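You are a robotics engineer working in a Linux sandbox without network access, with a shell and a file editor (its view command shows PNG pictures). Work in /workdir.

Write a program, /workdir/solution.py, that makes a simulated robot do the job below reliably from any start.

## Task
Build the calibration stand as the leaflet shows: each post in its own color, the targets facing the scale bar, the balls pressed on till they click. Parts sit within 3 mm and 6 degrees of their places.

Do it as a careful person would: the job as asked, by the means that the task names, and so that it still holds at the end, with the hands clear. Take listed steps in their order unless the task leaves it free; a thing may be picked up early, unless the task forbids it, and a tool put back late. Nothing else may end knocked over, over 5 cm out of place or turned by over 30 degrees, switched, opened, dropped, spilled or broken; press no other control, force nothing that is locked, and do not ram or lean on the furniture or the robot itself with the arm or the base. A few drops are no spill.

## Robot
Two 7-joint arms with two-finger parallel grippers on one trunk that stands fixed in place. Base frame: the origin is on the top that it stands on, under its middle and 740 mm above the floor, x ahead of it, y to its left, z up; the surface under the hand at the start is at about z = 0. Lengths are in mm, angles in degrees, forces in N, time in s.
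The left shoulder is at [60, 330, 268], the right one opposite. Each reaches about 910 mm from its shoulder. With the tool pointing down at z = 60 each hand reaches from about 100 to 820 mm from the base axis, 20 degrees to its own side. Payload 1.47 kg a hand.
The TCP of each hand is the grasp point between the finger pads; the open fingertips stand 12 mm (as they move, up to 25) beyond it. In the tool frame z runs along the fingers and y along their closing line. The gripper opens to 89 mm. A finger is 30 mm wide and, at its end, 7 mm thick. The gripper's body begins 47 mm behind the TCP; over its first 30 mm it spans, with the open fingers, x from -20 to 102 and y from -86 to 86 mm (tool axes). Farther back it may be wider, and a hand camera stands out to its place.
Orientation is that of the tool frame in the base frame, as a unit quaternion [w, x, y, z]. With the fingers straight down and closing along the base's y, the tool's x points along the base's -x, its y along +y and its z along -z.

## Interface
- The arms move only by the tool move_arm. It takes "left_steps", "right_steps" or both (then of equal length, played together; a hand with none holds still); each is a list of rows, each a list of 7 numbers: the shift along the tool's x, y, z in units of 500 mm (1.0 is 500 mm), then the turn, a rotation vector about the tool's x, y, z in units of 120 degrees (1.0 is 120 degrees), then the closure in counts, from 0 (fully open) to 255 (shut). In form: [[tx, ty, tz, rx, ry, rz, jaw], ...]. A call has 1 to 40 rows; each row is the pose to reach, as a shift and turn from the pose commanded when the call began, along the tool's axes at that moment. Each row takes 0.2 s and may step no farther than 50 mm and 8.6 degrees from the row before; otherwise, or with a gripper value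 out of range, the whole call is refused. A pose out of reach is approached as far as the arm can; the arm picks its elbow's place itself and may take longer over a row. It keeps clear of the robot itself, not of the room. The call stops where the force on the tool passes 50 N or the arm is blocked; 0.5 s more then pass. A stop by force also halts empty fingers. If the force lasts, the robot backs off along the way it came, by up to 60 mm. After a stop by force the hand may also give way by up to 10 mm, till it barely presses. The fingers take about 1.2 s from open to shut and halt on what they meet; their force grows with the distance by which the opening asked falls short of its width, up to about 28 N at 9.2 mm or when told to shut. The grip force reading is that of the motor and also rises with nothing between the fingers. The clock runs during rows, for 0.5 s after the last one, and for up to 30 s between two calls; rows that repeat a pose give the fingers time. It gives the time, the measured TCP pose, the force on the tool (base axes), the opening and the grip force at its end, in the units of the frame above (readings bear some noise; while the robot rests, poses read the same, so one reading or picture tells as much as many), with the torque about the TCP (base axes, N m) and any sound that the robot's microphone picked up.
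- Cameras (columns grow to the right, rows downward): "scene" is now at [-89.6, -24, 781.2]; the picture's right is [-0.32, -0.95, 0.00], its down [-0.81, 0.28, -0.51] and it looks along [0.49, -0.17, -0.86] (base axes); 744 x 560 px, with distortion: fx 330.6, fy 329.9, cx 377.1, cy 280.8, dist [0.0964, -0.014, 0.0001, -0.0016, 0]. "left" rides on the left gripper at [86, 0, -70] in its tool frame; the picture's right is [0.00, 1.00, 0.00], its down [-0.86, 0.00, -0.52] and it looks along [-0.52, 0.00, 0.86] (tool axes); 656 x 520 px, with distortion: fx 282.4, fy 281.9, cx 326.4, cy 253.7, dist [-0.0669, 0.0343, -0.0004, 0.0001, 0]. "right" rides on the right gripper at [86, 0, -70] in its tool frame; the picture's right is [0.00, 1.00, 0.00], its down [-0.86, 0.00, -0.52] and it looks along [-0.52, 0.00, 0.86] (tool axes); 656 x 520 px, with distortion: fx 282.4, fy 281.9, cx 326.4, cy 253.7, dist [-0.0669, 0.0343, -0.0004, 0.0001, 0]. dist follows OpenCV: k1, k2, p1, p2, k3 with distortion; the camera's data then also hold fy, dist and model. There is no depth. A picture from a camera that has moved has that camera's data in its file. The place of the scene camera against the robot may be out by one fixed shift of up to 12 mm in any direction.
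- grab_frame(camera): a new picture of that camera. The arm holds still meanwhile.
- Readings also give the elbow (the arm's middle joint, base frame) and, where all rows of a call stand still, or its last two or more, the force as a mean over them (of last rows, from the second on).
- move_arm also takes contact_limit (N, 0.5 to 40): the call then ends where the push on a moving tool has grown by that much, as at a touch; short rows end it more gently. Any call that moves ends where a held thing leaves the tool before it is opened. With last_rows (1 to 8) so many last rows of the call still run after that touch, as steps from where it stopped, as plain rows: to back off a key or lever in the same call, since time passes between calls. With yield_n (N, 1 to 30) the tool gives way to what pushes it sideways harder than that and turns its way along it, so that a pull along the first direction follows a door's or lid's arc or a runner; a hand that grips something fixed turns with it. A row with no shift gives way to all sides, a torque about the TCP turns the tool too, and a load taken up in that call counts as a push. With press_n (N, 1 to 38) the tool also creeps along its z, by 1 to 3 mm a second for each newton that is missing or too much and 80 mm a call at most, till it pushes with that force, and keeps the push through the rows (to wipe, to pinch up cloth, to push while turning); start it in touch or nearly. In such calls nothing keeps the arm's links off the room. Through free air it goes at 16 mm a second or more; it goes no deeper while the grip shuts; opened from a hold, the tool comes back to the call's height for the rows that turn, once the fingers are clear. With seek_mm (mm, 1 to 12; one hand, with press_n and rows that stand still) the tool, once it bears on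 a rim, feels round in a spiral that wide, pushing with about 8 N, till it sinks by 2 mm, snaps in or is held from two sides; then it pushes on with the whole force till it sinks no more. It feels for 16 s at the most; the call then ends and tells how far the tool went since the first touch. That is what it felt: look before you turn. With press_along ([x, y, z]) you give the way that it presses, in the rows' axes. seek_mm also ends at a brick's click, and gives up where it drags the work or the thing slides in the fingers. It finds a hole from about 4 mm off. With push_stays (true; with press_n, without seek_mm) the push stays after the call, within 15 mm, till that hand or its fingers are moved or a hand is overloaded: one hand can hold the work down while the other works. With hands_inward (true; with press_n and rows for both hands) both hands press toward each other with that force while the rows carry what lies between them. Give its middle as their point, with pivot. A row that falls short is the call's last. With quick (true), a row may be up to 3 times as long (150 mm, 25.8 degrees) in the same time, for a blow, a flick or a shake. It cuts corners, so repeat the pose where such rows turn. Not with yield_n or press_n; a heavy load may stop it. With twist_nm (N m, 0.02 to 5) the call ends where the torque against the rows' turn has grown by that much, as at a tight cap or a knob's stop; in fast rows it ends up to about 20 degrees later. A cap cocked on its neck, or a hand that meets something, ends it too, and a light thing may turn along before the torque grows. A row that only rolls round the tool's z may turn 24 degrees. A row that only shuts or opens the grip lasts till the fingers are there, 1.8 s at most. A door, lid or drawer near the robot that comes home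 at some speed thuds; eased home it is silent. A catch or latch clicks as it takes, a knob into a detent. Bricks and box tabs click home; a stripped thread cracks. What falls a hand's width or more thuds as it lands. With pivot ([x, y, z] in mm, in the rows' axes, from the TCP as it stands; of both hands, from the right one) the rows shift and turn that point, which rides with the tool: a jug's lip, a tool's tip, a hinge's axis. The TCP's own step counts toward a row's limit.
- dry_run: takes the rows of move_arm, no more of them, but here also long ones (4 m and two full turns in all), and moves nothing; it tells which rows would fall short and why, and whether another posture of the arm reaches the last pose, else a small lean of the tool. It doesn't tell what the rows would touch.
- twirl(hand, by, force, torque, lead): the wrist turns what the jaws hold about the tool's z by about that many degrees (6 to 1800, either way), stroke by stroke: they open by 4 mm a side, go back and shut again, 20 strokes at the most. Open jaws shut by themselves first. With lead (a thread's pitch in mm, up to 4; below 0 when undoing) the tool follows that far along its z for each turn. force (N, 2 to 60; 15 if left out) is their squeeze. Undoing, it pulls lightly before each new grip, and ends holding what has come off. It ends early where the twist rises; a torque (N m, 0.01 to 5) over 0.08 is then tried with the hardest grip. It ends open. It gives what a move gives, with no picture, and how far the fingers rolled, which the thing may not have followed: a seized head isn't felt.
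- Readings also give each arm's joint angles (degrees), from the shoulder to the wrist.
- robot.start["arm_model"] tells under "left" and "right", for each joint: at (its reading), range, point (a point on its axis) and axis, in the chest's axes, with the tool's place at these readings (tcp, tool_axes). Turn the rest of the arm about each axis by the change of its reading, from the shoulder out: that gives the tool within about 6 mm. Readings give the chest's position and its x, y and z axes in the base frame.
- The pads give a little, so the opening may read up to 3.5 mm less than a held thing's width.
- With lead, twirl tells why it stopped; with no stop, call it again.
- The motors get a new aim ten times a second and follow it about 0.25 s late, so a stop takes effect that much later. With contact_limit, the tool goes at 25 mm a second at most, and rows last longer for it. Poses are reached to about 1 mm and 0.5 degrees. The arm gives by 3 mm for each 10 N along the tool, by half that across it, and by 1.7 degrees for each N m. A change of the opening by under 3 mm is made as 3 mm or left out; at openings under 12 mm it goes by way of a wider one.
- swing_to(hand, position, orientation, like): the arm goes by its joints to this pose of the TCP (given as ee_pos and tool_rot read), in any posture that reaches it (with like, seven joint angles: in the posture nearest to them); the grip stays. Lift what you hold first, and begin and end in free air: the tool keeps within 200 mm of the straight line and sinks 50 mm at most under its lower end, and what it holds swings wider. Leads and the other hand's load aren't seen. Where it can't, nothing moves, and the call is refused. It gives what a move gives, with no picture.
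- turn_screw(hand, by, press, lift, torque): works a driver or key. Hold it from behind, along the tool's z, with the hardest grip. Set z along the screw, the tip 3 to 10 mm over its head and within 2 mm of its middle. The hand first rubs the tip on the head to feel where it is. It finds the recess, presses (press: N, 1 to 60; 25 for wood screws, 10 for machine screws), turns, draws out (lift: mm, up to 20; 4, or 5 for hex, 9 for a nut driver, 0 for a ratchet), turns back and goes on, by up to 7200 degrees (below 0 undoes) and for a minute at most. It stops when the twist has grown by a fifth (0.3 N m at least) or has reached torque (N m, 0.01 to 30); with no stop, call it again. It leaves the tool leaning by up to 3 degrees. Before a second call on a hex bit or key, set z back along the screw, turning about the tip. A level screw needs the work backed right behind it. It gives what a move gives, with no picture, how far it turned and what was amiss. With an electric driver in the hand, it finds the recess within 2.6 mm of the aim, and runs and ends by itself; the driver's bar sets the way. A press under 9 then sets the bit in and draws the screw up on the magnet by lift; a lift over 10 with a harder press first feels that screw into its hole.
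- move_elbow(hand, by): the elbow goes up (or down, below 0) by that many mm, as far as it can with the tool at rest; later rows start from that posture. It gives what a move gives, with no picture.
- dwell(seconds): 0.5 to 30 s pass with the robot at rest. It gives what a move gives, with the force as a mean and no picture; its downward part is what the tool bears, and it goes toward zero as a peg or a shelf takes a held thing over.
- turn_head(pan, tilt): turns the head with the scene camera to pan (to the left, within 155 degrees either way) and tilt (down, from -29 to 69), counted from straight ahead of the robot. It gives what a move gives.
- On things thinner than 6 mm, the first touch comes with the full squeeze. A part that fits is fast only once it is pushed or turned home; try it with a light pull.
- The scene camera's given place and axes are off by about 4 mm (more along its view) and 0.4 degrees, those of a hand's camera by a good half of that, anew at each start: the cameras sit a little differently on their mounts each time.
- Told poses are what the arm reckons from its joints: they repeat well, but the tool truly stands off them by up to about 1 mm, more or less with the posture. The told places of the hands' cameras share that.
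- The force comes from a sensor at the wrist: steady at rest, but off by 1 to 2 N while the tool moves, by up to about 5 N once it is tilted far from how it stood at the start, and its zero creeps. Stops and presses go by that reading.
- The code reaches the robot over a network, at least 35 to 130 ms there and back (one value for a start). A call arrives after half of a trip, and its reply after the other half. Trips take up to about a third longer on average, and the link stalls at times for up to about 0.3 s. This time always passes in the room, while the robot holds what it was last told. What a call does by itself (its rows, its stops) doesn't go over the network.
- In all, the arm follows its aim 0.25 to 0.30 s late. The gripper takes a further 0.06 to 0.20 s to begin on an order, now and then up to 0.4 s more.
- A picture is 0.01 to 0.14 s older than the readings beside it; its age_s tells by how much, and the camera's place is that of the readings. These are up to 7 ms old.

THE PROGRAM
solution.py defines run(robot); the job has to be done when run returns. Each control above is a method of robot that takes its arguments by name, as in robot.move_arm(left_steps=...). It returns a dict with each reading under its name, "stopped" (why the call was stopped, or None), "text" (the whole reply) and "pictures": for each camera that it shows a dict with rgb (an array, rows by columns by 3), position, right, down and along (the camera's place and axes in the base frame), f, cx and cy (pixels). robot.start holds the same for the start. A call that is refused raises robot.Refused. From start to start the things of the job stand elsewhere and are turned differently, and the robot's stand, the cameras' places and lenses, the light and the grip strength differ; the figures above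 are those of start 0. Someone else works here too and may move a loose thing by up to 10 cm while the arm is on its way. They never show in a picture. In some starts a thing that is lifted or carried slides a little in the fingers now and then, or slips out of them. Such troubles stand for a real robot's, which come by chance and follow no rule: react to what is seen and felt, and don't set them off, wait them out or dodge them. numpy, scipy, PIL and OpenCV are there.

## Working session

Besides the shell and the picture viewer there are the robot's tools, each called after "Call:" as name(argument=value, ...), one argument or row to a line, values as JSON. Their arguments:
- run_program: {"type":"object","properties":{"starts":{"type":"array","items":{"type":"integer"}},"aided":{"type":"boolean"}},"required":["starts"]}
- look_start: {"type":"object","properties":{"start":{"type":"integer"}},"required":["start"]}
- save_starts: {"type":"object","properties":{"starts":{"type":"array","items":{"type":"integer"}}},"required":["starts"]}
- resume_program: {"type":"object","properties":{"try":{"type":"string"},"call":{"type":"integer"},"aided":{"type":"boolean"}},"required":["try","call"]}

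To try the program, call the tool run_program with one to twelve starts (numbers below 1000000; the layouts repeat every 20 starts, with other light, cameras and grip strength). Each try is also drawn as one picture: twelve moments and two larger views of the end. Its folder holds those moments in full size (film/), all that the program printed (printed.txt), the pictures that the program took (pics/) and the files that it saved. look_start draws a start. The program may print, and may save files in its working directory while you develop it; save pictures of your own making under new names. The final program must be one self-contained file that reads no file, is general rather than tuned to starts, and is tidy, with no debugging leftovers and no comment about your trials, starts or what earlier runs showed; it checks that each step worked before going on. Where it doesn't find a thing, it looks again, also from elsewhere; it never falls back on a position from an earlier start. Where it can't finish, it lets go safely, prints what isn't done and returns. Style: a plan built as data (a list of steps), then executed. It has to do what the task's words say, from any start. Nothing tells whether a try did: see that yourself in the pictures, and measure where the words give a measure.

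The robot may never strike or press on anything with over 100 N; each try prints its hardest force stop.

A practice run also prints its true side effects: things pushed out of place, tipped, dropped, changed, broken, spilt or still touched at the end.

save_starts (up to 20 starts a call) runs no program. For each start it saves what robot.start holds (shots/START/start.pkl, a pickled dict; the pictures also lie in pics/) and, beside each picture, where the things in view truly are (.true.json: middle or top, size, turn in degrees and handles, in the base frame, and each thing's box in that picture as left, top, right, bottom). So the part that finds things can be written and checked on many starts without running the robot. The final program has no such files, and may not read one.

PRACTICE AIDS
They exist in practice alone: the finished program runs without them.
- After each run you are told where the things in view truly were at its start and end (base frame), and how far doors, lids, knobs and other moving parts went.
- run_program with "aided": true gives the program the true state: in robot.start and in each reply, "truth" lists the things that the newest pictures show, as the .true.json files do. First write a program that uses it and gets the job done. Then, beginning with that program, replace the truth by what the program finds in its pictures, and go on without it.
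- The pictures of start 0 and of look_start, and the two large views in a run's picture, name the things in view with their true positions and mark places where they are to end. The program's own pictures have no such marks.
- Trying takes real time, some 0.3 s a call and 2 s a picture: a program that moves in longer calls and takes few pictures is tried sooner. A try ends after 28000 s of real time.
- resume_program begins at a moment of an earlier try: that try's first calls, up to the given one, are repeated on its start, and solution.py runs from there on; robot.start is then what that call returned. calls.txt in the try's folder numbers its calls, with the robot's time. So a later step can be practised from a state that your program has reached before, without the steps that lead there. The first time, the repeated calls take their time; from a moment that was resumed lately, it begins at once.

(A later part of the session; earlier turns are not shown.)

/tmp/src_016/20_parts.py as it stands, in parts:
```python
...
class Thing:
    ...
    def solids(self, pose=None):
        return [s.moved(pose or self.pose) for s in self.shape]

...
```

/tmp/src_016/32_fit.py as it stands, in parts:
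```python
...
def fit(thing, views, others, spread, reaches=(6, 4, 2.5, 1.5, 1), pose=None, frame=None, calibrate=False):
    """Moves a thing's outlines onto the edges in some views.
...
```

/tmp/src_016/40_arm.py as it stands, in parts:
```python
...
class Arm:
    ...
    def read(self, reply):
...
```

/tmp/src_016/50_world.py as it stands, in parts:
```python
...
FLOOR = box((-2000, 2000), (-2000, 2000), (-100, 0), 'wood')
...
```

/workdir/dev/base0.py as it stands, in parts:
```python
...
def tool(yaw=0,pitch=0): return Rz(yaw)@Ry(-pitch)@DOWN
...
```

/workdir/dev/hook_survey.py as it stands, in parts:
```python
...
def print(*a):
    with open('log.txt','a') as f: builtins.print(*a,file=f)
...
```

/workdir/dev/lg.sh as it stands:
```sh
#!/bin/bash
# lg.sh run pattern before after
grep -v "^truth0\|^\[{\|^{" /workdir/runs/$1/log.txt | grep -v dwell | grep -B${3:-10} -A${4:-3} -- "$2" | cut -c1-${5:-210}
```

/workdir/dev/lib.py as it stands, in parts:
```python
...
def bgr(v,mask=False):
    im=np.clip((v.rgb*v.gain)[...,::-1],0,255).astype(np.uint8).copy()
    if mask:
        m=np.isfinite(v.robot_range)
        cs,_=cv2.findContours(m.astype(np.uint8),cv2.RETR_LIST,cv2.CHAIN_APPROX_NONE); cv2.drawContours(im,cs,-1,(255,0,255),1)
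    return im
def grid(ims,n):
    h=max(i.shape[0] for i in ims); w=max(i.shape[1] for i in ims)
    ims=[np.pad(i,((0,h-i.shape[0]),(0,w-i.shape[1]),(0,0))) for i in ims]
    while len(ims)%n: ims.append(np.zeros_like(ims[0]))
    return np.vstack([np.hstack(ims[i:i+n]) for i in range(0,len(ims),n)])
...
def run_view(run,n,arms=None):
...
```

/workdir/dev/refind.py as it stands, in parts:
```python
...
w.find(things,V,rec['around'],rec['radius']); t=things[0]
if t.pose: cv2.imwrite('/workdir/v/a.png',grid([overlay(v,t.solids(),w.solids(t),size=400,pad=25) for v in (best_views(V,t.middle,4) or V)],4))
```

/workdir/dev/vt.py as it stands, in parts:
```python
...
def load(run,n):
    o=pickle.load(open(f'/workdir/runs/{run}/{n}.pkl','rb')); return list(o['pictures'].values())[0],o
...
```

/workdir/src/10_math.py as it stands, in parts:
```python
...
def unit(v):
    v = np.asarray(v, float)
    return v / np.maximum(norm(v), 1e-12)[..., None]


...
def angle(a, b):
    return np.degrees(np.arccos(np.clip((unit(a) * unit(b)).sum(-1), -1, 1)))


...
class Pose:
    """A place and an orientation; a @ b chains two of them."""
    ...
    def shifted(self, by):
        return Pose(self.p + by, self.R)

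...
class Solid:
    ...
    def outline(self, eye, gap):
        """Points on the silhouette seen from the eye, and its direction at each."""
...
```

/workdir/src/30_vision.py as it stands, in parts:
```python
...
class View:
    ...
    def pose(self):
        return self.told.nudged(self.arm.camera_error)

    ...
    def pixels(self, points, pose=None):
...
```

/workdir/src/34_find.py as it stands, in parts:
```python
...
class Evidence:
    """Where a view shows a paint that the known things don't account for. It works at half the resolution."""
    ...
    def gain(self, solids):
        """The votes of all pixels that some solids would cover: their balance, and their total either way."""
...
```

```bash
cd /workdir && export OMP_NUM_THREADS=1 OPENBLAS_NUM_THREADS=1 && dev/lg.sh 018_start62 "won't go in" 60 2 190 | head -90
```

```text
 [178] t333 move_ l  [314.6, -99.2, 136.5] F [0.0, -0.2, 0.4] op 29.6   
 [179] t335 move_ l  [314.4, -98.1, 198.8] F [0.1, -0.2, 0.6] op 29.6   
 [180] picture left 
sight plate #180 [ 275.5 -100.5   -0. ] z[-0.  0.  1.] yaw0.0 seen 448 share 0.96   moved [0.1 0.2 0. ] [-0.  -0.  -0.1]
sight yellow post #180 [ 315.6 -100.8   19.7] z[ 0.   -0.01  1.  ] yaw14.8 seen 98 share 1.00   moved [ 0.4 -0.6  1.7] [ 0.4  0.1 -0. ]
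carry blue post in its socket left [330.6 214.2  97.9] z[-0.  0. -1.] yaw-90.0 [ 310.4 -185.4  107.1] z[ 0. -0. -1.] yaw-59.9 0.2 
 [181] t339 swing l  [330.7, 214.1, 197.9] F [0.1, -0.4, 0.5] op 29.6 off1  
 [182] t340 swing l  [331.1, 214.1, 163.1] F [0.0, -0.2, 0.6] op 29.6 off1  
 [184] picture left 
sight blue post #184 [330.5 214.2   9. ] z[-0.  0.  1.] yaw-0.1 seen 111 share 0.87   moved [-0.1  0.   0. ] [ 0. -0.  0.]
 [186] t344 move_ l {'contact_limit': 12} [330.2, 214.1, 143.3] F [-0.1, -0.3, 0.5] op 29.6   
 [187] t346 move_ l {'contact_limit': 8} [330.4, 214.2, 97.9] F [0.0, -0.2, 0.5] op 29.6   
 [188] t348 move_ l  [330.3, 214.1, 97.9] F [-0.2, -0.4, 0.5] op 14.0   
 [189] picture left 
sight blue post #189 [330.3 214.7   8.9] z[ 0. -0.  1.] yaw-0.1 seen 78 share 0.94   moved [-0.   0.4 -0.1] [ 0.1  0.2 -0. ]
 [190] t351 move_ l  [330.5, 214.3, 162.9] F [-0.1, -0.3, 0.1] op 14.0   
 [191] t352 swing l  [330.2, 214.5, 197.6] F [0.0, -0.4, 0.0] op 14.0 off1  
 [192] t353 swing l  [361.2, 146.8, 238.2] F [0.2, 0.6, 0.1] op 14.0 off1  
 [193] t354 swing l  [378.6, 69.1, 267.9] F [0.1, -0.3, 0.0] op 14.0 off1  
 [194] t356 swing l  [377.6, -14.9, 287.5] F [-0.2, -0.2, 0.1] op 14.0 off8  
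 [195] t356 swing l  [355.4, -102.3, 297.4] F [-0.2, -0.4, -0.1] op 14.0 off2  
 [196] t358 swing l  [310.5, -186.5, 299.0] F [-0.2, -0.1, -0.2] op 14.0 off2  
 [197] t358 swing l  [312.1, -190.9, 238.7] F [0.2, -0.4, 0.1] op 14.0 off1  
 [198] t360 swing l  [310.6, -185.8, 179.6] F [0.0, -0.3, 0.0] op 14.0 off2  
 [200] picture left 
sight plate #200 [275.6 -99.9   0.1] z[-0.  0.  1.] yaw-0.1 seen 150 share 0.87   moved [0.1 0.6 0.1] [ 0.  -0.  -0.1]
sight blue post #200 [ 314.  -190.3   94.3] z[-0.03  0.07  1.  ] yaw30.0 seen 115 share 0.89   moved [ 1.9 -1.7  3.5] [-3.9 -1.6 -0. ]
 [201] t364 move_ l {'contact_limit': 6} [310.2, -187.3, 137.3] F [0.5, -0.2, 5.6] op 14.0   
 [202] picture left 
sight plate #202 [ 275.5 -100.2   -0.1] z[-0.  0.  1.] yaw-0.1 seen 164 share 0.85   moved [-0.1 -0.3 -0.1] [ 0. -0. -0.]
sight blue post #202 [ 312.2 -188.5   55. ] z[-0.01  0.03  1.  ] yaw30.1 seen 104 share 0.88   moved [ 0.3 -0.7  3.3] [-1.5 -0.8 -0. ]
 [203] t365 move_ l {'contact_limit': 6} [310.2, -188.3, 137.5] F [0.3, -0.2, 1.0] op 14.0  STOP:  row 4 : the force on the tool changed by as much as was asked  
insert [ 0.67 -1.61 37.15] [ 0.3 -0.2  1. ] 
 [204] t382 move_ l {'press_n': 10, 'seek_mm': 4} [310.4, -187.7, 136.0] F [1.6, -0.5, 8.4] op 14.0  the left tool went since the first touch: [0.3, -0.2, -1.5] 
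seek [ 0.87 -1.01 35.65] [ 1.6 -0.5  8.4] 
 [205] t384 move_ l  [308.6, -186.5, 156.7] F [0.4, -0.3, 0.1] op 14.0   
 [206] picture left 
sight plate #206 [ 275.4 -100.1   -0.1] z[-0.  0.  1.] yaw0.0 seen 180 share 0.79   moved [-0.1  0.1 -0. ] [ 0.  -0.   0.1]
sight blue post #206 [ 310.8 -186.4   80.5] z[-0.02  0.02  1.  ] yaw30.6 seen 115 share 0.77   moved [ 0.1 -0.2  6.1] [-0.8 -1.  -0. ]
 [207] t386 move_ l {'contact_limit': 6} [309.6, -186.5, 136.1] F [0.3, -0.4, 1.1] op 14.0  STOP:  row 5 : the force on the tool changed by as much as was asked  
 [208] picture left 
sight plate #208 [275.5 -99.8  -0.1] z[-0.  0.  1.] yaw-0.1 seen 173 share 0.88   moved [ 0.1  0.3 -0. ] [ 0.  -0.  -0.1]
sight blue post #208 [ 310.  -184.8   58.3] z[-0.    0.01  1.  ] yaw30.6 seen 102 share 0.76   moved [-0.3  0.5 -1.6] [0.2 0.2 0. ]
 [209] t387 move_ l {'contact_limit': 6} [309.8, -186.7, 136.1] F [0.7, -0.7, 1.4] op 14.0  STOP:  row 3 : the force on the tool changed by as much as was asked  
insert [-0.25  0.2  40.35] [ 0.7 -0.7  1.4] 
 [210] t398 move_ l {'press_n': 10, 'seek_mm': 4} [306.0, -183.4, 112.6] F [0.3, -0.3, 1.4] op 14.0  STOP:  row 5 : it sank and bears again, or is held from two sides the left tool went sinc
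seek [-4.05  3.5  16.85] [ 0.3 -0.3  1.4] 
 [211] t400 move_ l  [306.1, -183.5, 157.7] F [0.2, -0.4, -0.2] op 14.0   
 [212] picture left 
sight plate #212 [275.2 -99.8  -0.1] z[-0.  0.  1.] yaw-0.1 seen 193 share 0.86   moved [-0.3 -0.   0.1] [ 0.  0. -0.]
sight blue post #212 [ 301.4 -173.1   78.5] z[ 0.05 -0.1   0.99] yaw30.6 seen 97 share 0.78   moved [-1.7  2.5 -1.8] [4.2 1.7 0. ]
 [213] t402 move_ l {'contact_limit': 6} [309.2, -186.3, 136.0] F [0.2, -0.2, 0.6] op 14.0  STOP:  row 4 : the force on the tool changed by as much as was asked  
 [214] picture left 
sight plate #214 [274.9 -99.6  -0. ] z[-0.  0.  1.] yaw-0.1 seen 169 share 0.85   moved [-0.2  0.2  0.1] [-0.  0.  0.]
sight blue post #214 [ 307.8 -183.4   55.9] z[ 0.02 -0.    1.  ] yaw30.6 seen 102 share 0.75   moved [ 0.3 -0.3 -0.2] [-1.2  0.1  0. ]
 [215] t403 move_ l {'contact_limit': 6} [309.3, -187.0, 136.0] F [0.7, -0.3, 1.1] op 14.0  STOP:  row 3 : the force on the tool changed by as much as was asked  
insert [-0.64  0.33 37.86] [ 0.7 -0.3  1.1] 
 [216] t420 move_ l {'press_n': 10, 'seek_mm': 4} [312.4, -186.1, 135.1] F [-0.7, 0.2, 9.1] op 13.7  the left tool went since the first touch: [2.9, 0.8, -0.6] 
seek [ 2.46  1.23 36.96] [-0.7  0.2  9.1] 
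 [217] t422 move_ l  [312.3, -184.2, 154.2] F [0.3, -0.4, 0.0] op 13.7   
TROUBLE the blue post won't go in 
 [218] t424 move_ l {'contact_limit': 10} [312.3, -184.2, 184.5] F [0.3, -0.4, -0.4] op 13.7   
 [219] t425 swing l  [376.7, -123.2, 186.0] F [0.2, 0.0, 0.0] op 13.7 off2  
```

```bash
cd /workdir && grep -h TROUBLE runs/01[678]_*/log.txt | sort | uniq -c | sort -rn
```

```text
      5 TROUBLE the target slipped out of the fingers 
      3 TROUBLE the blue post is not where it was 
      3 TROUBLE the ball is not where it was 
      2 TROUBLE the target is not where it was 
      2 TROUBLE the target doesn't seem to sit right 
      2 TROUBLE the fingers missed the ball 
      2 TROUBLE the blue post slipped out of the fingers 
      1 TROUBLE the yellow post won't go in 
      1 TROUBLE the yellow post slipped out of the fingers 
      1 TROUBLE the target has turned in the fingers 
      1 TROUBLE the scale bar slipped out of the fingers 
      1 TROUBLE the red post slipped out of the fingers 
      1 TROUBLE the red post doesn't seem to sit right 
      1 TROUBLE the fingers missed the scale bar 
      1 TROUBLE the fingers met something above the red post 
      1 TROUBLE the blue post won't go in 
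      1 TROUBLE the ball slipped out of the fingers 
```

```bash
cd /workdir && export OMP_NUM_THREADS=1 OPENBLAS_NUM_THREADS=1 && cat > dev/slide_test.py <<'EOF'
exec(open('/workdir/dev/lib.py').read())
import re
for d in sorted(glob.glob(sys.argv[1])):
    run=d.split('/')[-1]; L=open(d+'/log.txt').read().split('\n'); first=False
    for i,l in enumerate(L):
        if l.startswith('carry') and 'post in' in l: first=True
        if l.startswith(('TROUBLE','insert')): first=False
        m=re.match(r'sight plate #(\d+)',l)
        if first and m:
            first=False; n=int(m.group(1)); v=run_view(run,n); part=v.load
            if not part: continue
            line=v.tool.R[:,1]; frame=Pose(v.tool((0,0,8)),np.c_[unit(np.cross(line,-Z)),line,unit(line[2]*line-Z)])
            S=v.w.solids(part); t=time.time(); E=Evidence(v,S,v.w.table); out=[]
            for s in (-6,0,6,12,18,24):
                mm=fit(part,[v],S,(1,1,3,1,1.5,1),(6,4,2.5,1.5,1),part.pose.shifted(-s*Z),frame)
                dz=(mm.pose.p-part.pose.p)[2]
                out.append(f'{dz:5.1f} {angle(mm.pose.R[:,2],part.pose.R[:,2]):3.1f} s{mm.support:3.0f} g{E.gain(part.solids(mm.pose))[0]:4.0f}')
            ins=next((x for x in L[i:] if x.startswith('insert')),'')
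            print(run[:3]+run[9:],n,part.name[:3],' | '.join(out),re.findall(r'-?[\d.]+',ins.split(']')[0])[2:3])
EOF
python3 dev/slide_test.py 'runs/018_*'
```

```text
01850 172 yel   6.0 0.8 s134 g 617 |  -0.0 0.6 s142 g 613 |  -7.6 2.3 s142 g 605 |  -8.1 2.2 s142 g 603 | -17.4 0.1 s118 g 607 | -22.3 0.8 s108 g 604 ['-0.04']
01850 197 blu   6.1 1.8 s 99 g 514 |   1.6 0.2 s105 g 520 |  -6.9 0.5 s 73 g 511 |  -7.2 2.6 s109 g 528 | -17.6 0.2 s 68 g 512 | -23.0 0.1 s 69 g 439 ['1.86']
01850 217 red   5.5 2.7 s 53 g 512 |  -0.6 1.6 s 63 g 549 |  -5.9 0.6 s 40 g 521 |  -7.8 1.4 s 50 g 520 |  -8.6 4.6 s 82 g 534 | -25.0 0.4 s  3 g 201 ['0.52']
01854 185 yel   5.6 0.5 s115 g 741 |   0.4 0.8 s120 g 859 |  -5.4 2.0 s116 g 636 |  -8.3 0.5 s 95 g 585 | -16.3 0.4 s 87 g 511 | -21.4 1.1 s 89 g 482 ['0.68']
01854 235 blu   1.8 0.5 s 85 g   3 |   0.7 0.4 s 85 g   3 |  -0.7 0.2 s 90 g  19 |  -9.6 1.8 s 86 g-181 | -13.4 1.8 s 85 g-192 | -24.2 0.8 s 40 g-170 ['1.95']
01854 255 red   3.7 1.4 s 56 g 584 |  -0.0 0.8 s 69 g 583 |  -0.2 1.7 s 43 g 568 |  -8.3 4.4 s 75 g 579 |  -9.0 2.1 s 59 g 568 | -24.1 0.2 s 13 g 237 ['-0.47']
01855 192 yel   9.0 2.3 s112 g 732 |   3.4 2.6 s121 g 732 |  -8.9 0.6 s140 g 730 | -11.5 1.1 s142 g 732 | -14.8 0.6 s149 g 725 | -21.8 0.8 s147 g 607 ['40.97']
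01855 237 yel   5.1 0.8 s133 g 719 |   0.0 0.3 s139 g 847 |  -7.3 1.5 s139 g 593 |  -8.3 0.9 s121 g 591 | -15.7 0.4 s121 g 511 | -20.8 1.1 s124 g 493 ['0.48']
01855 262 blu   5.5 2.1 s 95 g 634 |  -0.4 0.1 s103 g 692 |  -0.7 0.1 s103 g 693 |  -8.4 2.3 s 95 g 473 | -18.2 0.6 s 65 g 335 | -22.5 0.4 s 61 g 333 ['-1.08']
01855 329 red   1.6 0.9 s 15 g 118 |   0.6 0.9 s 14 g 124 |  -6.8 1.3 s  9 g 129 | -12.0 2.0 s 17 g  64 | -14.0 1.9 s 21 g  61 | -26.7 0.8 s  1 g-105 ['23.56']
01856 181 yel   5.9 0.6 s139 g 602 |   0.2 0.8 s148 g 599 |  -7.3 2.3 s149 g 593 |  -7.5 1.4 s122 g 597 | -17.6 0.7 s122 g 596 | -22.3 1.2 s126 g 594 ['0.74']
01856 207 blu   3.4 0.2 s104 g 702 |   0.3 1.4 s 72 g 784 |  -6.5 1.5 s 68 g 490 |  -7.2 1.7 s 66 g 480 | -17.3 1.0 s 49 g 297 | -20.3 0.3 s 65 g 289 ['0.68']
01856 227 red   5.9 2.2 s 58 g 802 |  -0.1 1.3 s 69 g 775 |  -0.4 1.0 s 70 g 785 |  -8.0 0.5 s 27 g 476 | -18.0 0.6 s 19 g 266 | -24.7 0.5 s 15 g 216 ['0.68']
01860 195 yel   5.2 0.6 s121 g 848 |   0.2 0.6 s132 g 961 |  -2.3 1.1 s132 g 888 |  -6.5 1.8 s131 g 773 | -17.1 0.2 s 92 g 553 | -22.1 0.9 s 97 g 524 ['-0.14']
01860 225 blu   6.3 2.0 s 79 g 650 |  -0.1 0.4 s 63 g 792 |  -0.3 1.5 s 69 g 787 | -12.9 2.0 s 48 g 364 | -16.9 1.0 s 41 g 302 | -22.0 0.2 s 38 g 276 ['-0.29']
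01860 245 red   5.5 2.5 s 55 g 658 |  -0.1 1.0 s 66 g 809 |  -0.4 0.7 s 65 g 813 | -14.2 1.1 s 14 g 306 | -17.9 0.4 s 15 g 258 | -24.0 0.4 s  9 g 212 ['-0.06']
01862 174 yel   4.2 0.1 s138 g 807 |   0.6 0.8 s145 g 877 |  -5.7 2.2 s142 g 629 |  -6.3 2.0 s141 g 628 | -16.6 0.3 s116 g 534 | -22.9 1.4 s118 g 500 ['0.84']
01862 200 blu   7.0 5.3 s 82 g  10 |   3.6 4.2 s 87 g 119 |  -7.1 0.3 s 90 g 484 |  -9.0 0.1 s 98 g 535 | -12.9 2.3 s 78 g 457 | -22.8 0.3 s 56 g 286 ['37.15']
01862 258 red   4.8 2.2 s 47 g 713 |   0.0 0.9 s 57 g 675 |  -6.9 4.0 s 57 g 459 | -13.0 0.6 s 17 g 286 | -19.1 0.7 s 19 g 227 | -24.7 0.5 s 10 g 193 ['0.06']
01862 326 blu   6.8 4.7 s 97 g 356 |   0.0 0.0 s145 g 367 |  -3.7 0.8 s 92 g 311 | -10.3 0.4 s 82 g 271 | -15.2 1.4 s 72 g 267 | -25.3 1.1 s 44 g 241 ['0.38']
01864 175 yel   6.0 0.6 s135 g 651 |   0.3 0.8 s139 g 772 |  -3.9 1.5 s135 g 631 | -12.5 0.1 s112 g 505 | -17.4 0.7 s116 g 490 | -22.0 1.4 s116 g 479 ['0.71']
01864 201 blu   5.7 1.5 s101 g 489 |  -0.1 0.5 s106 g 555 |  -7.4 0.4 s 67 g 564 |  -8.6 0.7 s 72 g 563 | -18.7 0.7 s 67 g 529 | -22.6 0.2 s 65 g 482 ['0.24']
01864 221 red   5.3 2.5 s 54 g 662 |   0.1 0.9 s 64 g 710 |  -7.0 0.5 s 41 g 424 |  -8.1 0.4 s 43 g 407 | -12.9 1.8 s 38 g 330 | -25.1 0.5 s 18 g 210 ['-0.23']
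01867 185 yel   7.1 1.0 s129 g 845 |   1.1 0.4 s132 g 866 |  -3.2 1.2 s133 g 743 |  -6.8 1.9 s132 g 645 | -17.3 0.1 s 99 g 512 | -22.1 0.9 s 99 g 485 ['0.42']
01867 211 blu   6.4 2.7 s 63 g 525 |  -2.1 1.4 s 85 g 838 |  -2.3 1.5 s 81 g 840 | -11.3 0.5 s 91 g 526 | -11.8 2.0 s 80 g 528 | -22.0 1.0 s 90 g 318 ['-1.92']
01867 231 red   5.8 2.3 s 46 g 615 |   0.7 1.0 s 62 g 654 |   0.3 0.8 s 62 g 655 | -11.8 0.5 s 14 g 307 | -18.5 0.5 s  4 g 243 | -24.8 0.6 s  9 g 204 ['1.81']
01868 171 yel   7.2 1.0 s135 g 728 |   0.7 0.4 s145 g 726 |  -7.2 2.0 s141 g 716 |  -7.3 1.4 s117 g 723 | -17.0 0.4 s114 g 721 | -22.5 1.2 s113 g 660 ['0.1']
01868 197 blu   2.9 0.4 s 94 g 633 |   0.2 0.8 s 98 g 704 |  -6.6 1.8 s 55 g 441 | -10.9 1.1 s 55 g 353 | -16.6 0.9 s 57 g 291 | -20.2 0.4 s 56 g 283 ['0.55']
01868 217 red   5.1 2.3 s 57 g 685 |  -0.0 1.2 s 65 g 751 |  -0.4 1.0 s 67 g 754 |  -7.1 0.7 s 34 g 470 | -11.3 1.2 s 29 g 368 | -23.4 0.7 s 14 g 219 ['18.66']
01870 308 yel   0.6 0.5 s118 g 754 |   0.3 0.4 s119 g 764 |  -5.6 1.6 s115 g 562 |  -6.1 1.5 s116 g 557 | -16.0 0.2 s 98 g 502 | -21.0 0.6 s 94 g 478 ['-0.81']
01870 333 blu   6.0 1.8 s 71 g 519 |   0.4 0.7 s 74 g 683 |  -6.0 1.8 s 36 g 508 | -12.8 2.2 s 36 g 381 | -16.9 1.4 s 39 g 344 | -21.2 0.6 s 41 g 338 ['-0.14']
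01870 353 red  -0.2 0.8 s 42 g 579 |  -1.9 0.4 s 47 g 597 |  -4.2 0.8 s 60 g 593 | -11.7 1.4 s 45 g 370 | -12.9 1.6 s 47 g 361 | -17.4 2.8 s 45 g 313 ['0.5']
01871 176 yel   5.1 0.8 s132 g 503 |   0.1 0.2 s134 g 502 |  -0.2 0.1 s133 g 501 |  -8.4 1.7 s139 g 495 | -18.4 0.2 s112 g 500 | -23.3 0.6 s118 g 500 ['-0.51']
01871 201 blu  10.9 1.6 s 67 g 473 |  -7.1 0.6 s 70 g 507 |  -8.9 1.4 s 80 g 503 | -11.6 1.1 s 80 g 507 | -11.6 2.8 s 75 g 500 | -23.4 0.4 s 80 g 458 ['4.48']
01871 223 red   4.9 3.7 s 37 g 607 |  -1.9 0.6 s 61 g 627 |  -4.8 0.9 s 66 g 628 | -12.6 1.0 s 32 g 449 | -19.1 0.7 s 28 g 311 | -26.4 0.3 s 18 g 243 ['1.12']
01874 204 yel   7.6 1.5 s124 g 444 |   0.4 0.4 s129 g 443 |  -0.2 0.4 s129 g 442 | -13.1 0.4 s110 g 444 | -17.7 0.6 s110 g 443 | -22.6 1.3 s118 g 440 ['0.34']
01874 230 blu   4.6 2.7 s 88 g 491 |  -0.1 0.9 s 91 g 495 |  -7.6 0.7 s 74 g 500 |  -8.0 0.9 s 66 g 500 | -17.3 0.4 s 63 g 501 | -21.5 0.7 s 63 g 480 ['-0.9']
01874 250 red   5.0 2.2 s 53 g 592 |  -0.3 1.2 s 64 g 616 |  -5.2 0.7 s 46 g 434 |  -8.1 1.7 s 50 g 364 |  -6.4 3.3 s 68 g 435 | -25.6 0.6 s 12 g 200 ['18.58']
```

```bash
cd /workdir && export OMP_NUM_THREADS=1 OPENBLAS_NUM_THREADS=1 && cat > /tmp/t.py <<'EOF'
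exec(open('/workdir/dev/lib.py').read())
ims=[]
for run,n in (('018_start55',192),('018_start50',172),('018_start74',204),('018_start62',200),('018_start62',174),('018_start54',235)):
    v=run_view(run,n); im=bgr(v,True)
    for s in v.load.solids():
        for u in v.pixels(s.outline(v.pose.p,1.5)[0]).round().astype(int): cv2.circle(im,tuple(map(int,u)),0,(0,255,0),-1)
    im=cv2.resize(im[160:520,200:460],None,fx=1.6,fy=1.6,interpolation=cv2.INTER_CUBIC); cv2.putText(im,f'{run} {n}',(4,14),0,.5,(255,255,0),1); ims.append(im)
cv2.imwrite('/workdir/v/a.png',grid(ims,3))
EOF
python3 /tmp/t.py
```

```text
(no output)
```

View /workdir/v/a.png

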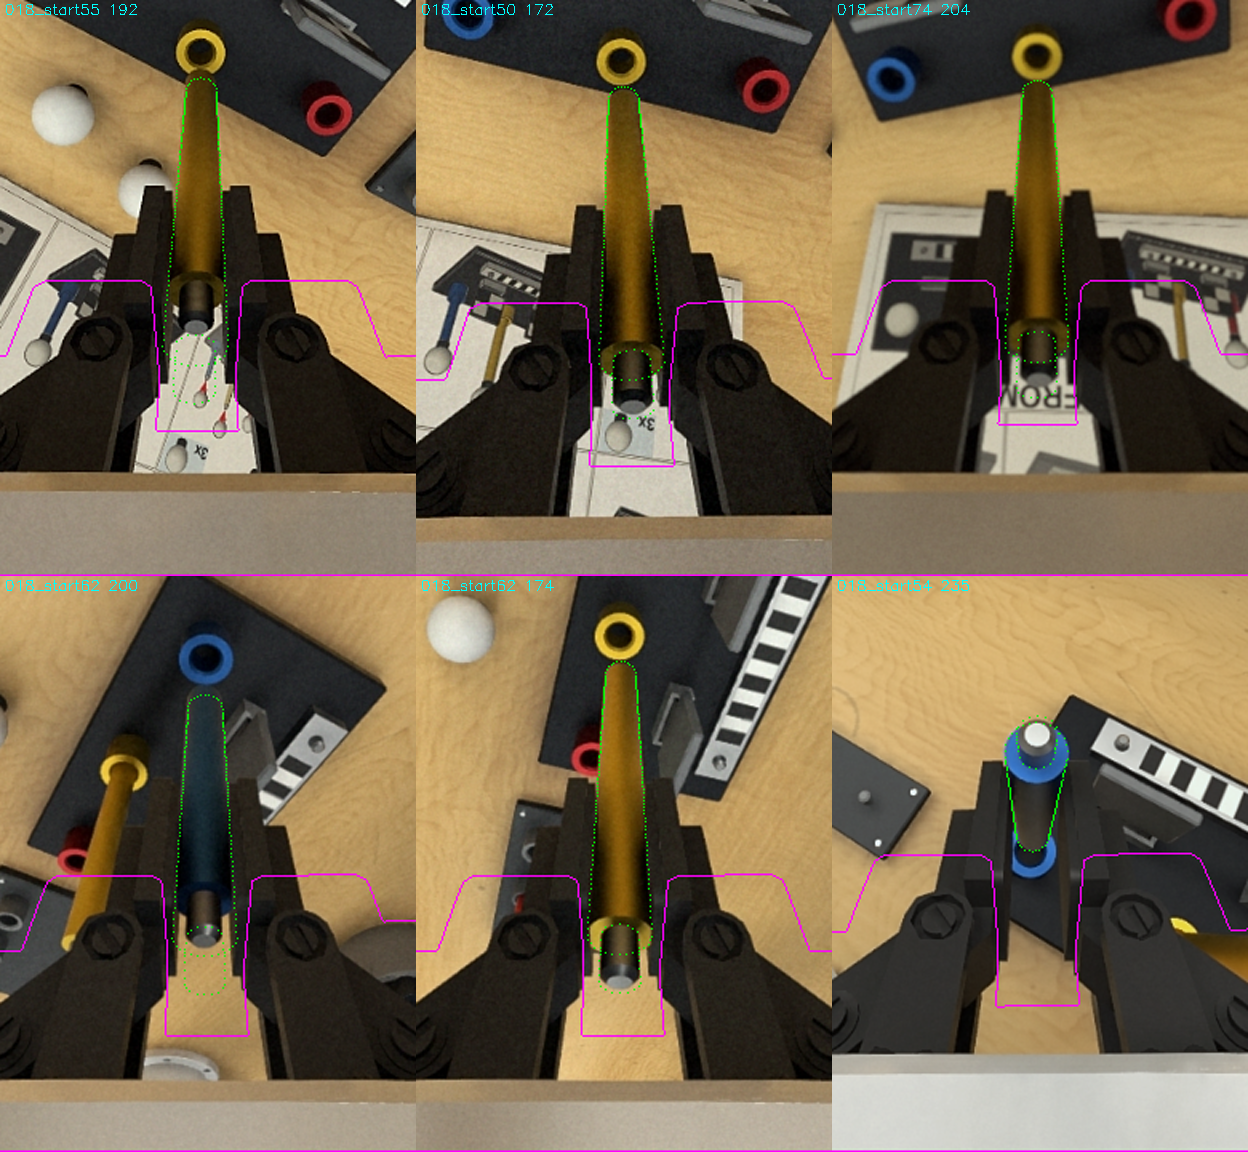

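```bash
cd /workdir && export OMP_NUM_THREADS=1 OPENBLAS_NUM_THREADS=1 && cat > dev/slide_test.py <<'EOF'
exec(open('/workdir/dev/lib.py').read())
import re
for d in sorted(glob.glob(sys.argv[1])):
    run=d.split('/')[-1]; first=False
    try: L=open(d+'/log.txt').read().split('\n')
    except OSError: continue
    for i,l in enumerate(L):
        if l.startswith('carry') and 'post in' in l: first=True
        if l.startswith(('TROUBLE','insert')): first=False
        m=re.match(r'sight plate #(\d+)',l)
        if first and m:
            first=False; n=int(m.group(1)); v=run_view(run,n); part=v.load
            if not part: continue
            line=v.tool.R[:,1]; frame=Pose(v.tool((0,0,8)),np.c_[unit(np.cross(line,-Z)),line,unit(line[2]*line-Z)])
            S=v.w.solids(part); t=time.time(); E=Evidence(v,[s for s in S if s.paint!='print'],FLOOR)
            slips=np.arange(-4,30,2); g=np.array([E.gain(part.solids(part.pose.shifted(-s*Z)))[0] for s in slips]); s=slips[g.argmax()]
            out=[]
            for s0 in (0,s):
                mm=fit(part,[v],S,(1,1,3,1,1.5,1),(6,4,2.5,1.5,1),part.pose.shifted(-s0*Z),frame)
                dz=(mm.pose.p-part.pose.p)[2]
                out.append(f'{dz:5.1f} {angle(mm.pose.R[:,2],part.pose.R[:,2]):3.1f} s{mm.support:3.0f} g{E.gain(part.solids(mm.pose))[0]:4.0f}')
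            ins=next((x for x in L[i:] if x.startswith('insert')),'')
            print(run[:3]+run[9:],n,part.name[:3],f'slip {s:2d} by {g.max()-g[2]:4.0f}',' | '.join(out),re.findall(r'-?[\d.]+',ins.split(']')[0])[2:3])
EOF
python3 dev/slide_test.py 'runs/01[678]_*'
```

```text
01646 186 yel slip -4 by   92  -0.2 0.1 s126 g 957 |   6.8 1.5 s121 g1082 ['-0.71']
01646 225 blu slip -4 by   42   0.3 0.7 s 93 g 885 |   1.4 1.1 s 95 g 896 ['-0.76']
01646 245 red slip -2 by    2  -0.1 1.2 s 60 g 661 |  -0.0 1.3 s 60 g 658 ['0.5']
01648 208 yel slip -4 by   86   0.0 0.4 s145 g 959 |   6.0 1.1 s135 g1079 ['-0.']
01648 234 blu slip -4 by   20   0.1 0.6 s110 g 864 |   0.3 0.7 s110 g 865 ['-0.07']
01648 254 red slip -4 by  167  -0.4 2.2 s 66 g 752 |   4.9 1.5 s 56 g 962 ['1.21']
01652 171 yel slip -2 by   24   0.2 0.8 s141 g1066 |   4.3 0.2 s140 g1071 ['0.2']
01652 196 blu slip  0 by    0  -0.6 0.4 s 61 g 705 |  -0.6 0.4 s 61 g 705 ['-0.9']
01652 216 red slip  0 by    0  -0.0 1.9 s 68 g1014 |  -0.0 1.9 s 68 g1014 ['0.08']
01666 183 yel slip -4 by  229   2.7 1.2 s141 g 894 |   2.9 1.3 s139 g 896 ['2.26']
01666 209 blu slip -4 by   73   0.0 0.1 s 99 g 695 |   0.2 0.2 s101 g 693 ['-0.35']
01666 229 red slip  0 by    0   0.4 2.1 s 60 g 775 |   0.4 2.1 s 60 g 775 ['0.46']
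01669 168 yel slip  0 by    0   0.4 0.8 s125 g 795 |   0.4 0.8 s125 g 795 ['0.55']
01669 193 blu slip  4 by    1  -3.7 1.4 s 77 g 545 |  -2.5 0.5 s100 g 553 ['-0.4']
01669 213 red slip -4 by   54  -0.1 2.2 s 65 g 968 |   1.3 1.4 s 66 g1028 ['19.39']
01672 181 yel slip -2 by    6  -0.0 0.8 s134 g 915 |   5.0 0.5 s128 g 907 ['0.23']
01672 206 blu slip  2 by   19  -0.6 0.2 s 49 g 712 |  -1.1 0.5 s 52 g 717 ['-0.82']
01672 226 red slip -2 by   18  -0.2 2.6 s 66 g 405 |   3.3 0.5 s 57 g 407 ['0.63']
01673 194 yel slip -4 by   80  -0.1 0.5 s144 g 898 |   4.8 0.6 s131 g1000 ['-0.18']
01673 220 blu slip -4 by   47  -0.2 0.6 s107 g 781 |   4.7 1.3 s 98 g 839 ['-0.23']
01673 240 red slip -4 by   78  -0.2 0.9 s 62 g 726 |   5.3 2.6 s 51 g 873 ['0.05']
01677 187 yel slip  0 by    0   0.7 0.9 s137 g 756 |   0.7 0.9 s137 g 756 ['0.91']
01677 212 blu slip -2 by   32  -0.2 0.4 s 87 g 968 |  -0.2 0.4 s 85 g 969 ['-0.34']
01677 232 red slip -2 by   24  -0.1 2.5 s 64 g 896 |   2.2 0.7 s 64 g 947 ['1.2']
01747 182 yel slip -4 by  168   1.8 0.5 s138 g 923 |   2.9 0.4 s139 g 958 ['1.2']
01747 208 blu slip -4 by   25   0.0 0.0 s105 g 650 |   0.2 0.1 s104 g 650 ['-0.68']
01747 228 red slip -4 by  117  -0.3 1.2 s 66 g 680 |   3.8 1.6 s 59 g 844 ['0.22']
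01751 265 yel slip -4 by   65  -0.0 0.5 s135 g 888 |   4.8 0.7 s129 g 978 ['0.02']
01751 290 blu slip -4 by   28  -0.2 0.4 s 88 g 817 |   4.6 2.1 s 88 g 845 ['-1.']
01751 310 red slip -4 by  106  -0.4 0.4 s 60 g 672 |   3.4 1.9 s 57 g 807 ['18.11']
01758 183 yel slip  0 by    0   0.5 1.1 s143 g 838 |   0.5 1.1 s143 g 838 ['1.63']
01758 239 blu slip  0 by    0  -0.4 0.5 s 90 g 772 |  -0.4 0.5 s 90 g 772 ['-0.1']
01758 259 red slip -2 by    3  -0.1 1.9 s 58 g 610 |   0.0 2.0 s 54 g 609 ['1.38']
01759 183 yel slip  0 by    0   0.1 0.6 s118 g 831 |   0.1 0.6 s118 g 831 ['0.36']
01759 209 blu slip  0 by    0   0.6 1.9 s 58 g 793 |   0.6 1.9 s 58 g 793 ['1.52']
01759 229 red slip  0 by    0  -0.1 1.2 s 60 g 674 |  -0.1 1.2 s 60 g 674 ['0.09']
01765 197 yel slip  0 by    0   0.1 0.4 s142 g 919 |   0.1 0.4 s142 g 919 ['0.08']
01765 223 blu slip  0 by    0   3.6 0.2 s 89 g 651 |   3.6 0.2 s 89 g 651 ['1.46']
01765 243 red slip  0 by    0  -0.3 1.0 s 68 g 752 |  -0.3 1.0 s 68 g 752 ['18.68']
01850 172 yel slip -4 by   96  -0.0 0.6 s142 g 896 |   3.9 0.3 s138 g 990 ['-0.04']
01850 197 blu slip -4 by   16   1.6 0.2 s105 g 773 |   4.4 1.1 s 99 g 777 ['1.86']
01850 217 red slip -4 by   78  -0.6 1.6 s 63 g 639 |   5.5 2.7 s 54 g 779 ['0.52']
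01854 185 yel slip  0 by    0   0.4 0.8 s120 g 859 |   0.4 0.8 s120 g 859 ['0.68']
01854 235 blu slip -4 by    7   0.7 0.4 s 85 g   3 |   1.3 0.5 s 87 g   3 ['1.95']
01854 255 red slip -4 by  134  -0.0 0.8 s 69 g 784 |   5.4 2.7 s 58 g 969 ['-0.47']
01855 192 yel slip  6 by   88   3.4 2.6 s121 g 722 |  -8.9 0.6 s140 g 830 ['40.97']
01855 237 yel slip  0 by    0   0.0 0.3 s139 g 847 |   0.0 0.3 s139 g 847 ['0.48']
01855 262 blu slip -4 by   24  -0.4 0.1 s103 g 770 |   2.7 1.1 s100 g 805 ['-1.08']
01855 329 red slip  2 by   20   0.6 0.9 s 14 g 124 |   0.5 0.8 s 24 g 126 ['23.56']
01856 181 yel slip -4 by   69   0.2 0.8 s148 g1024 |   2.5 0.4 s146 g1085 ['0.74']
01856 207 blu slip  0 by    0   0.3 1.4 s 72 g 784 |   0.3 1.4 s 72 g 784 ['0.68']
01856 227 red slip -2 by   12  -0.1 1.3 s 69 g 775 |   0.0 1.4 s 70 g 774 ['0.68']
01860 195 yel slip -2 by    2   0.2 0.6 s132 g1060 |   3.7 0.4 s122 g1051 ['-0.14']
01860 225 blu slip  0 by    0  -0.1 0.4 s 63 g 792 |  -0.1 0.4 s 63 g 792 ['-0.29']
01860 245 red slip  0 by    0  -0.1 1.0 s 66 g 809 |  -0.1 1.0 s 66 g 809 ['-0.06']
01862 174 yel slip  0 by    0   0.6 0.8 s145 g 877 |   0.6 0.8 s145 g 877 ['0.84']
01862 200 blu slip 10 by  279   3.6 4.2 s 87 g 119 |  -8.8 0.2 s 98 g 530 ['37.15']
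01862 258 red slip -4 by  121   0.0 0.9 s 57 g 722 |   2.8 1.2 s 48 g 828 ['0.06']
01862 326 blu slip  0 by    0   0.0 0.0 s145 g 842 |   0.0 0.0 s145 g 842 ['0.38']
01864 175 yel slip  0 by    0   0.3 0.8 s139 g 772 |   0.3 0.8 s139 g 772 ['0.71']
01864 201 blu slip  0 by    0  -0.1 0.5 s106 g 805 |  -0.1 0.5 s106 g 805 ['0.24']
01864 221 red slip  0 by    0   0.1 0.9 s 64 g 710 |   0.1 0.9 s 64 g 710 ['-0.23']
01867 185 yel slip -2 by    7   1.1 0.4 s132 g 866 |   1.8 0.2 s129 g 871 ['0.42']
01867 211 blu slip  2 by   66  -2.1 1.4 s 85 g 838 |  -2.2 1.4 s 81 g 839 ['-1.92']
01867 231 red slip -2 by    1   0.7 1.0 s 62 g 654 |   0.8 1.0 s 62 g 651 ['1.81']
01868 171 yel slip -4 by   68   0.7 0.4 s145 g1050 |   0.7 0.6 s147 g1040 ['0.1']
01868 197 blu slip  0 by    0   0.2 0.8 s 98 g 704 |   0.2 0.8 s 98 g 704 ['0.55']
01868 217 red slip  0 by    0  -0.0 1.2 s 65 g 751 |  -0.0 1.2 s 65 g 751 ['18.66']
01870 308 yel slip  0 by    0   0.3 0.4 s119 g 764 |   0.3 0.4 s119 g 764 ['-0.81']
01870 333 blu slip  0 by    0   0.4 0.7 s 74 g 683 |   0.4 0.7 s 74 g 683 ['-0.14']
01870 353 red slip  4 by   25  -1.9 0.4 s 47 g 597 |  -4.1 0.9 s 61 g 593 ['0.5']
01871 176 yel slip -4 by   85   0.1 0.2 s134 g 947 |   0.3 0.3 s133 g 945 ['-0.51']
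01871 201 blu slip -4 by   53  -7.1 0.6 s 70 g 715 |   0.8 0.6 s 80 g 812 ['4.48']
01871 223 red slip -4 by   63  -1.9 0.6 s 61 g 806 |   3.0 2.8 s 41 g 921 ['1.12']
01874 204 yel slip -4 by   88   0.4 0.4 s129 g 879 |   2.3 0.5 s123 g 930 ['0.34']
01874 230 blu slip -4 by   32  -0.1 0.9 s 91 g 724 |   3.0 2.0 s 89 g 769 ['-0.9']
01874 250 red slip  0 by    0  -0.3 1.2 s 64 g 616 |  -0.3 1.2 s 64 g 616 ['18.58']
```

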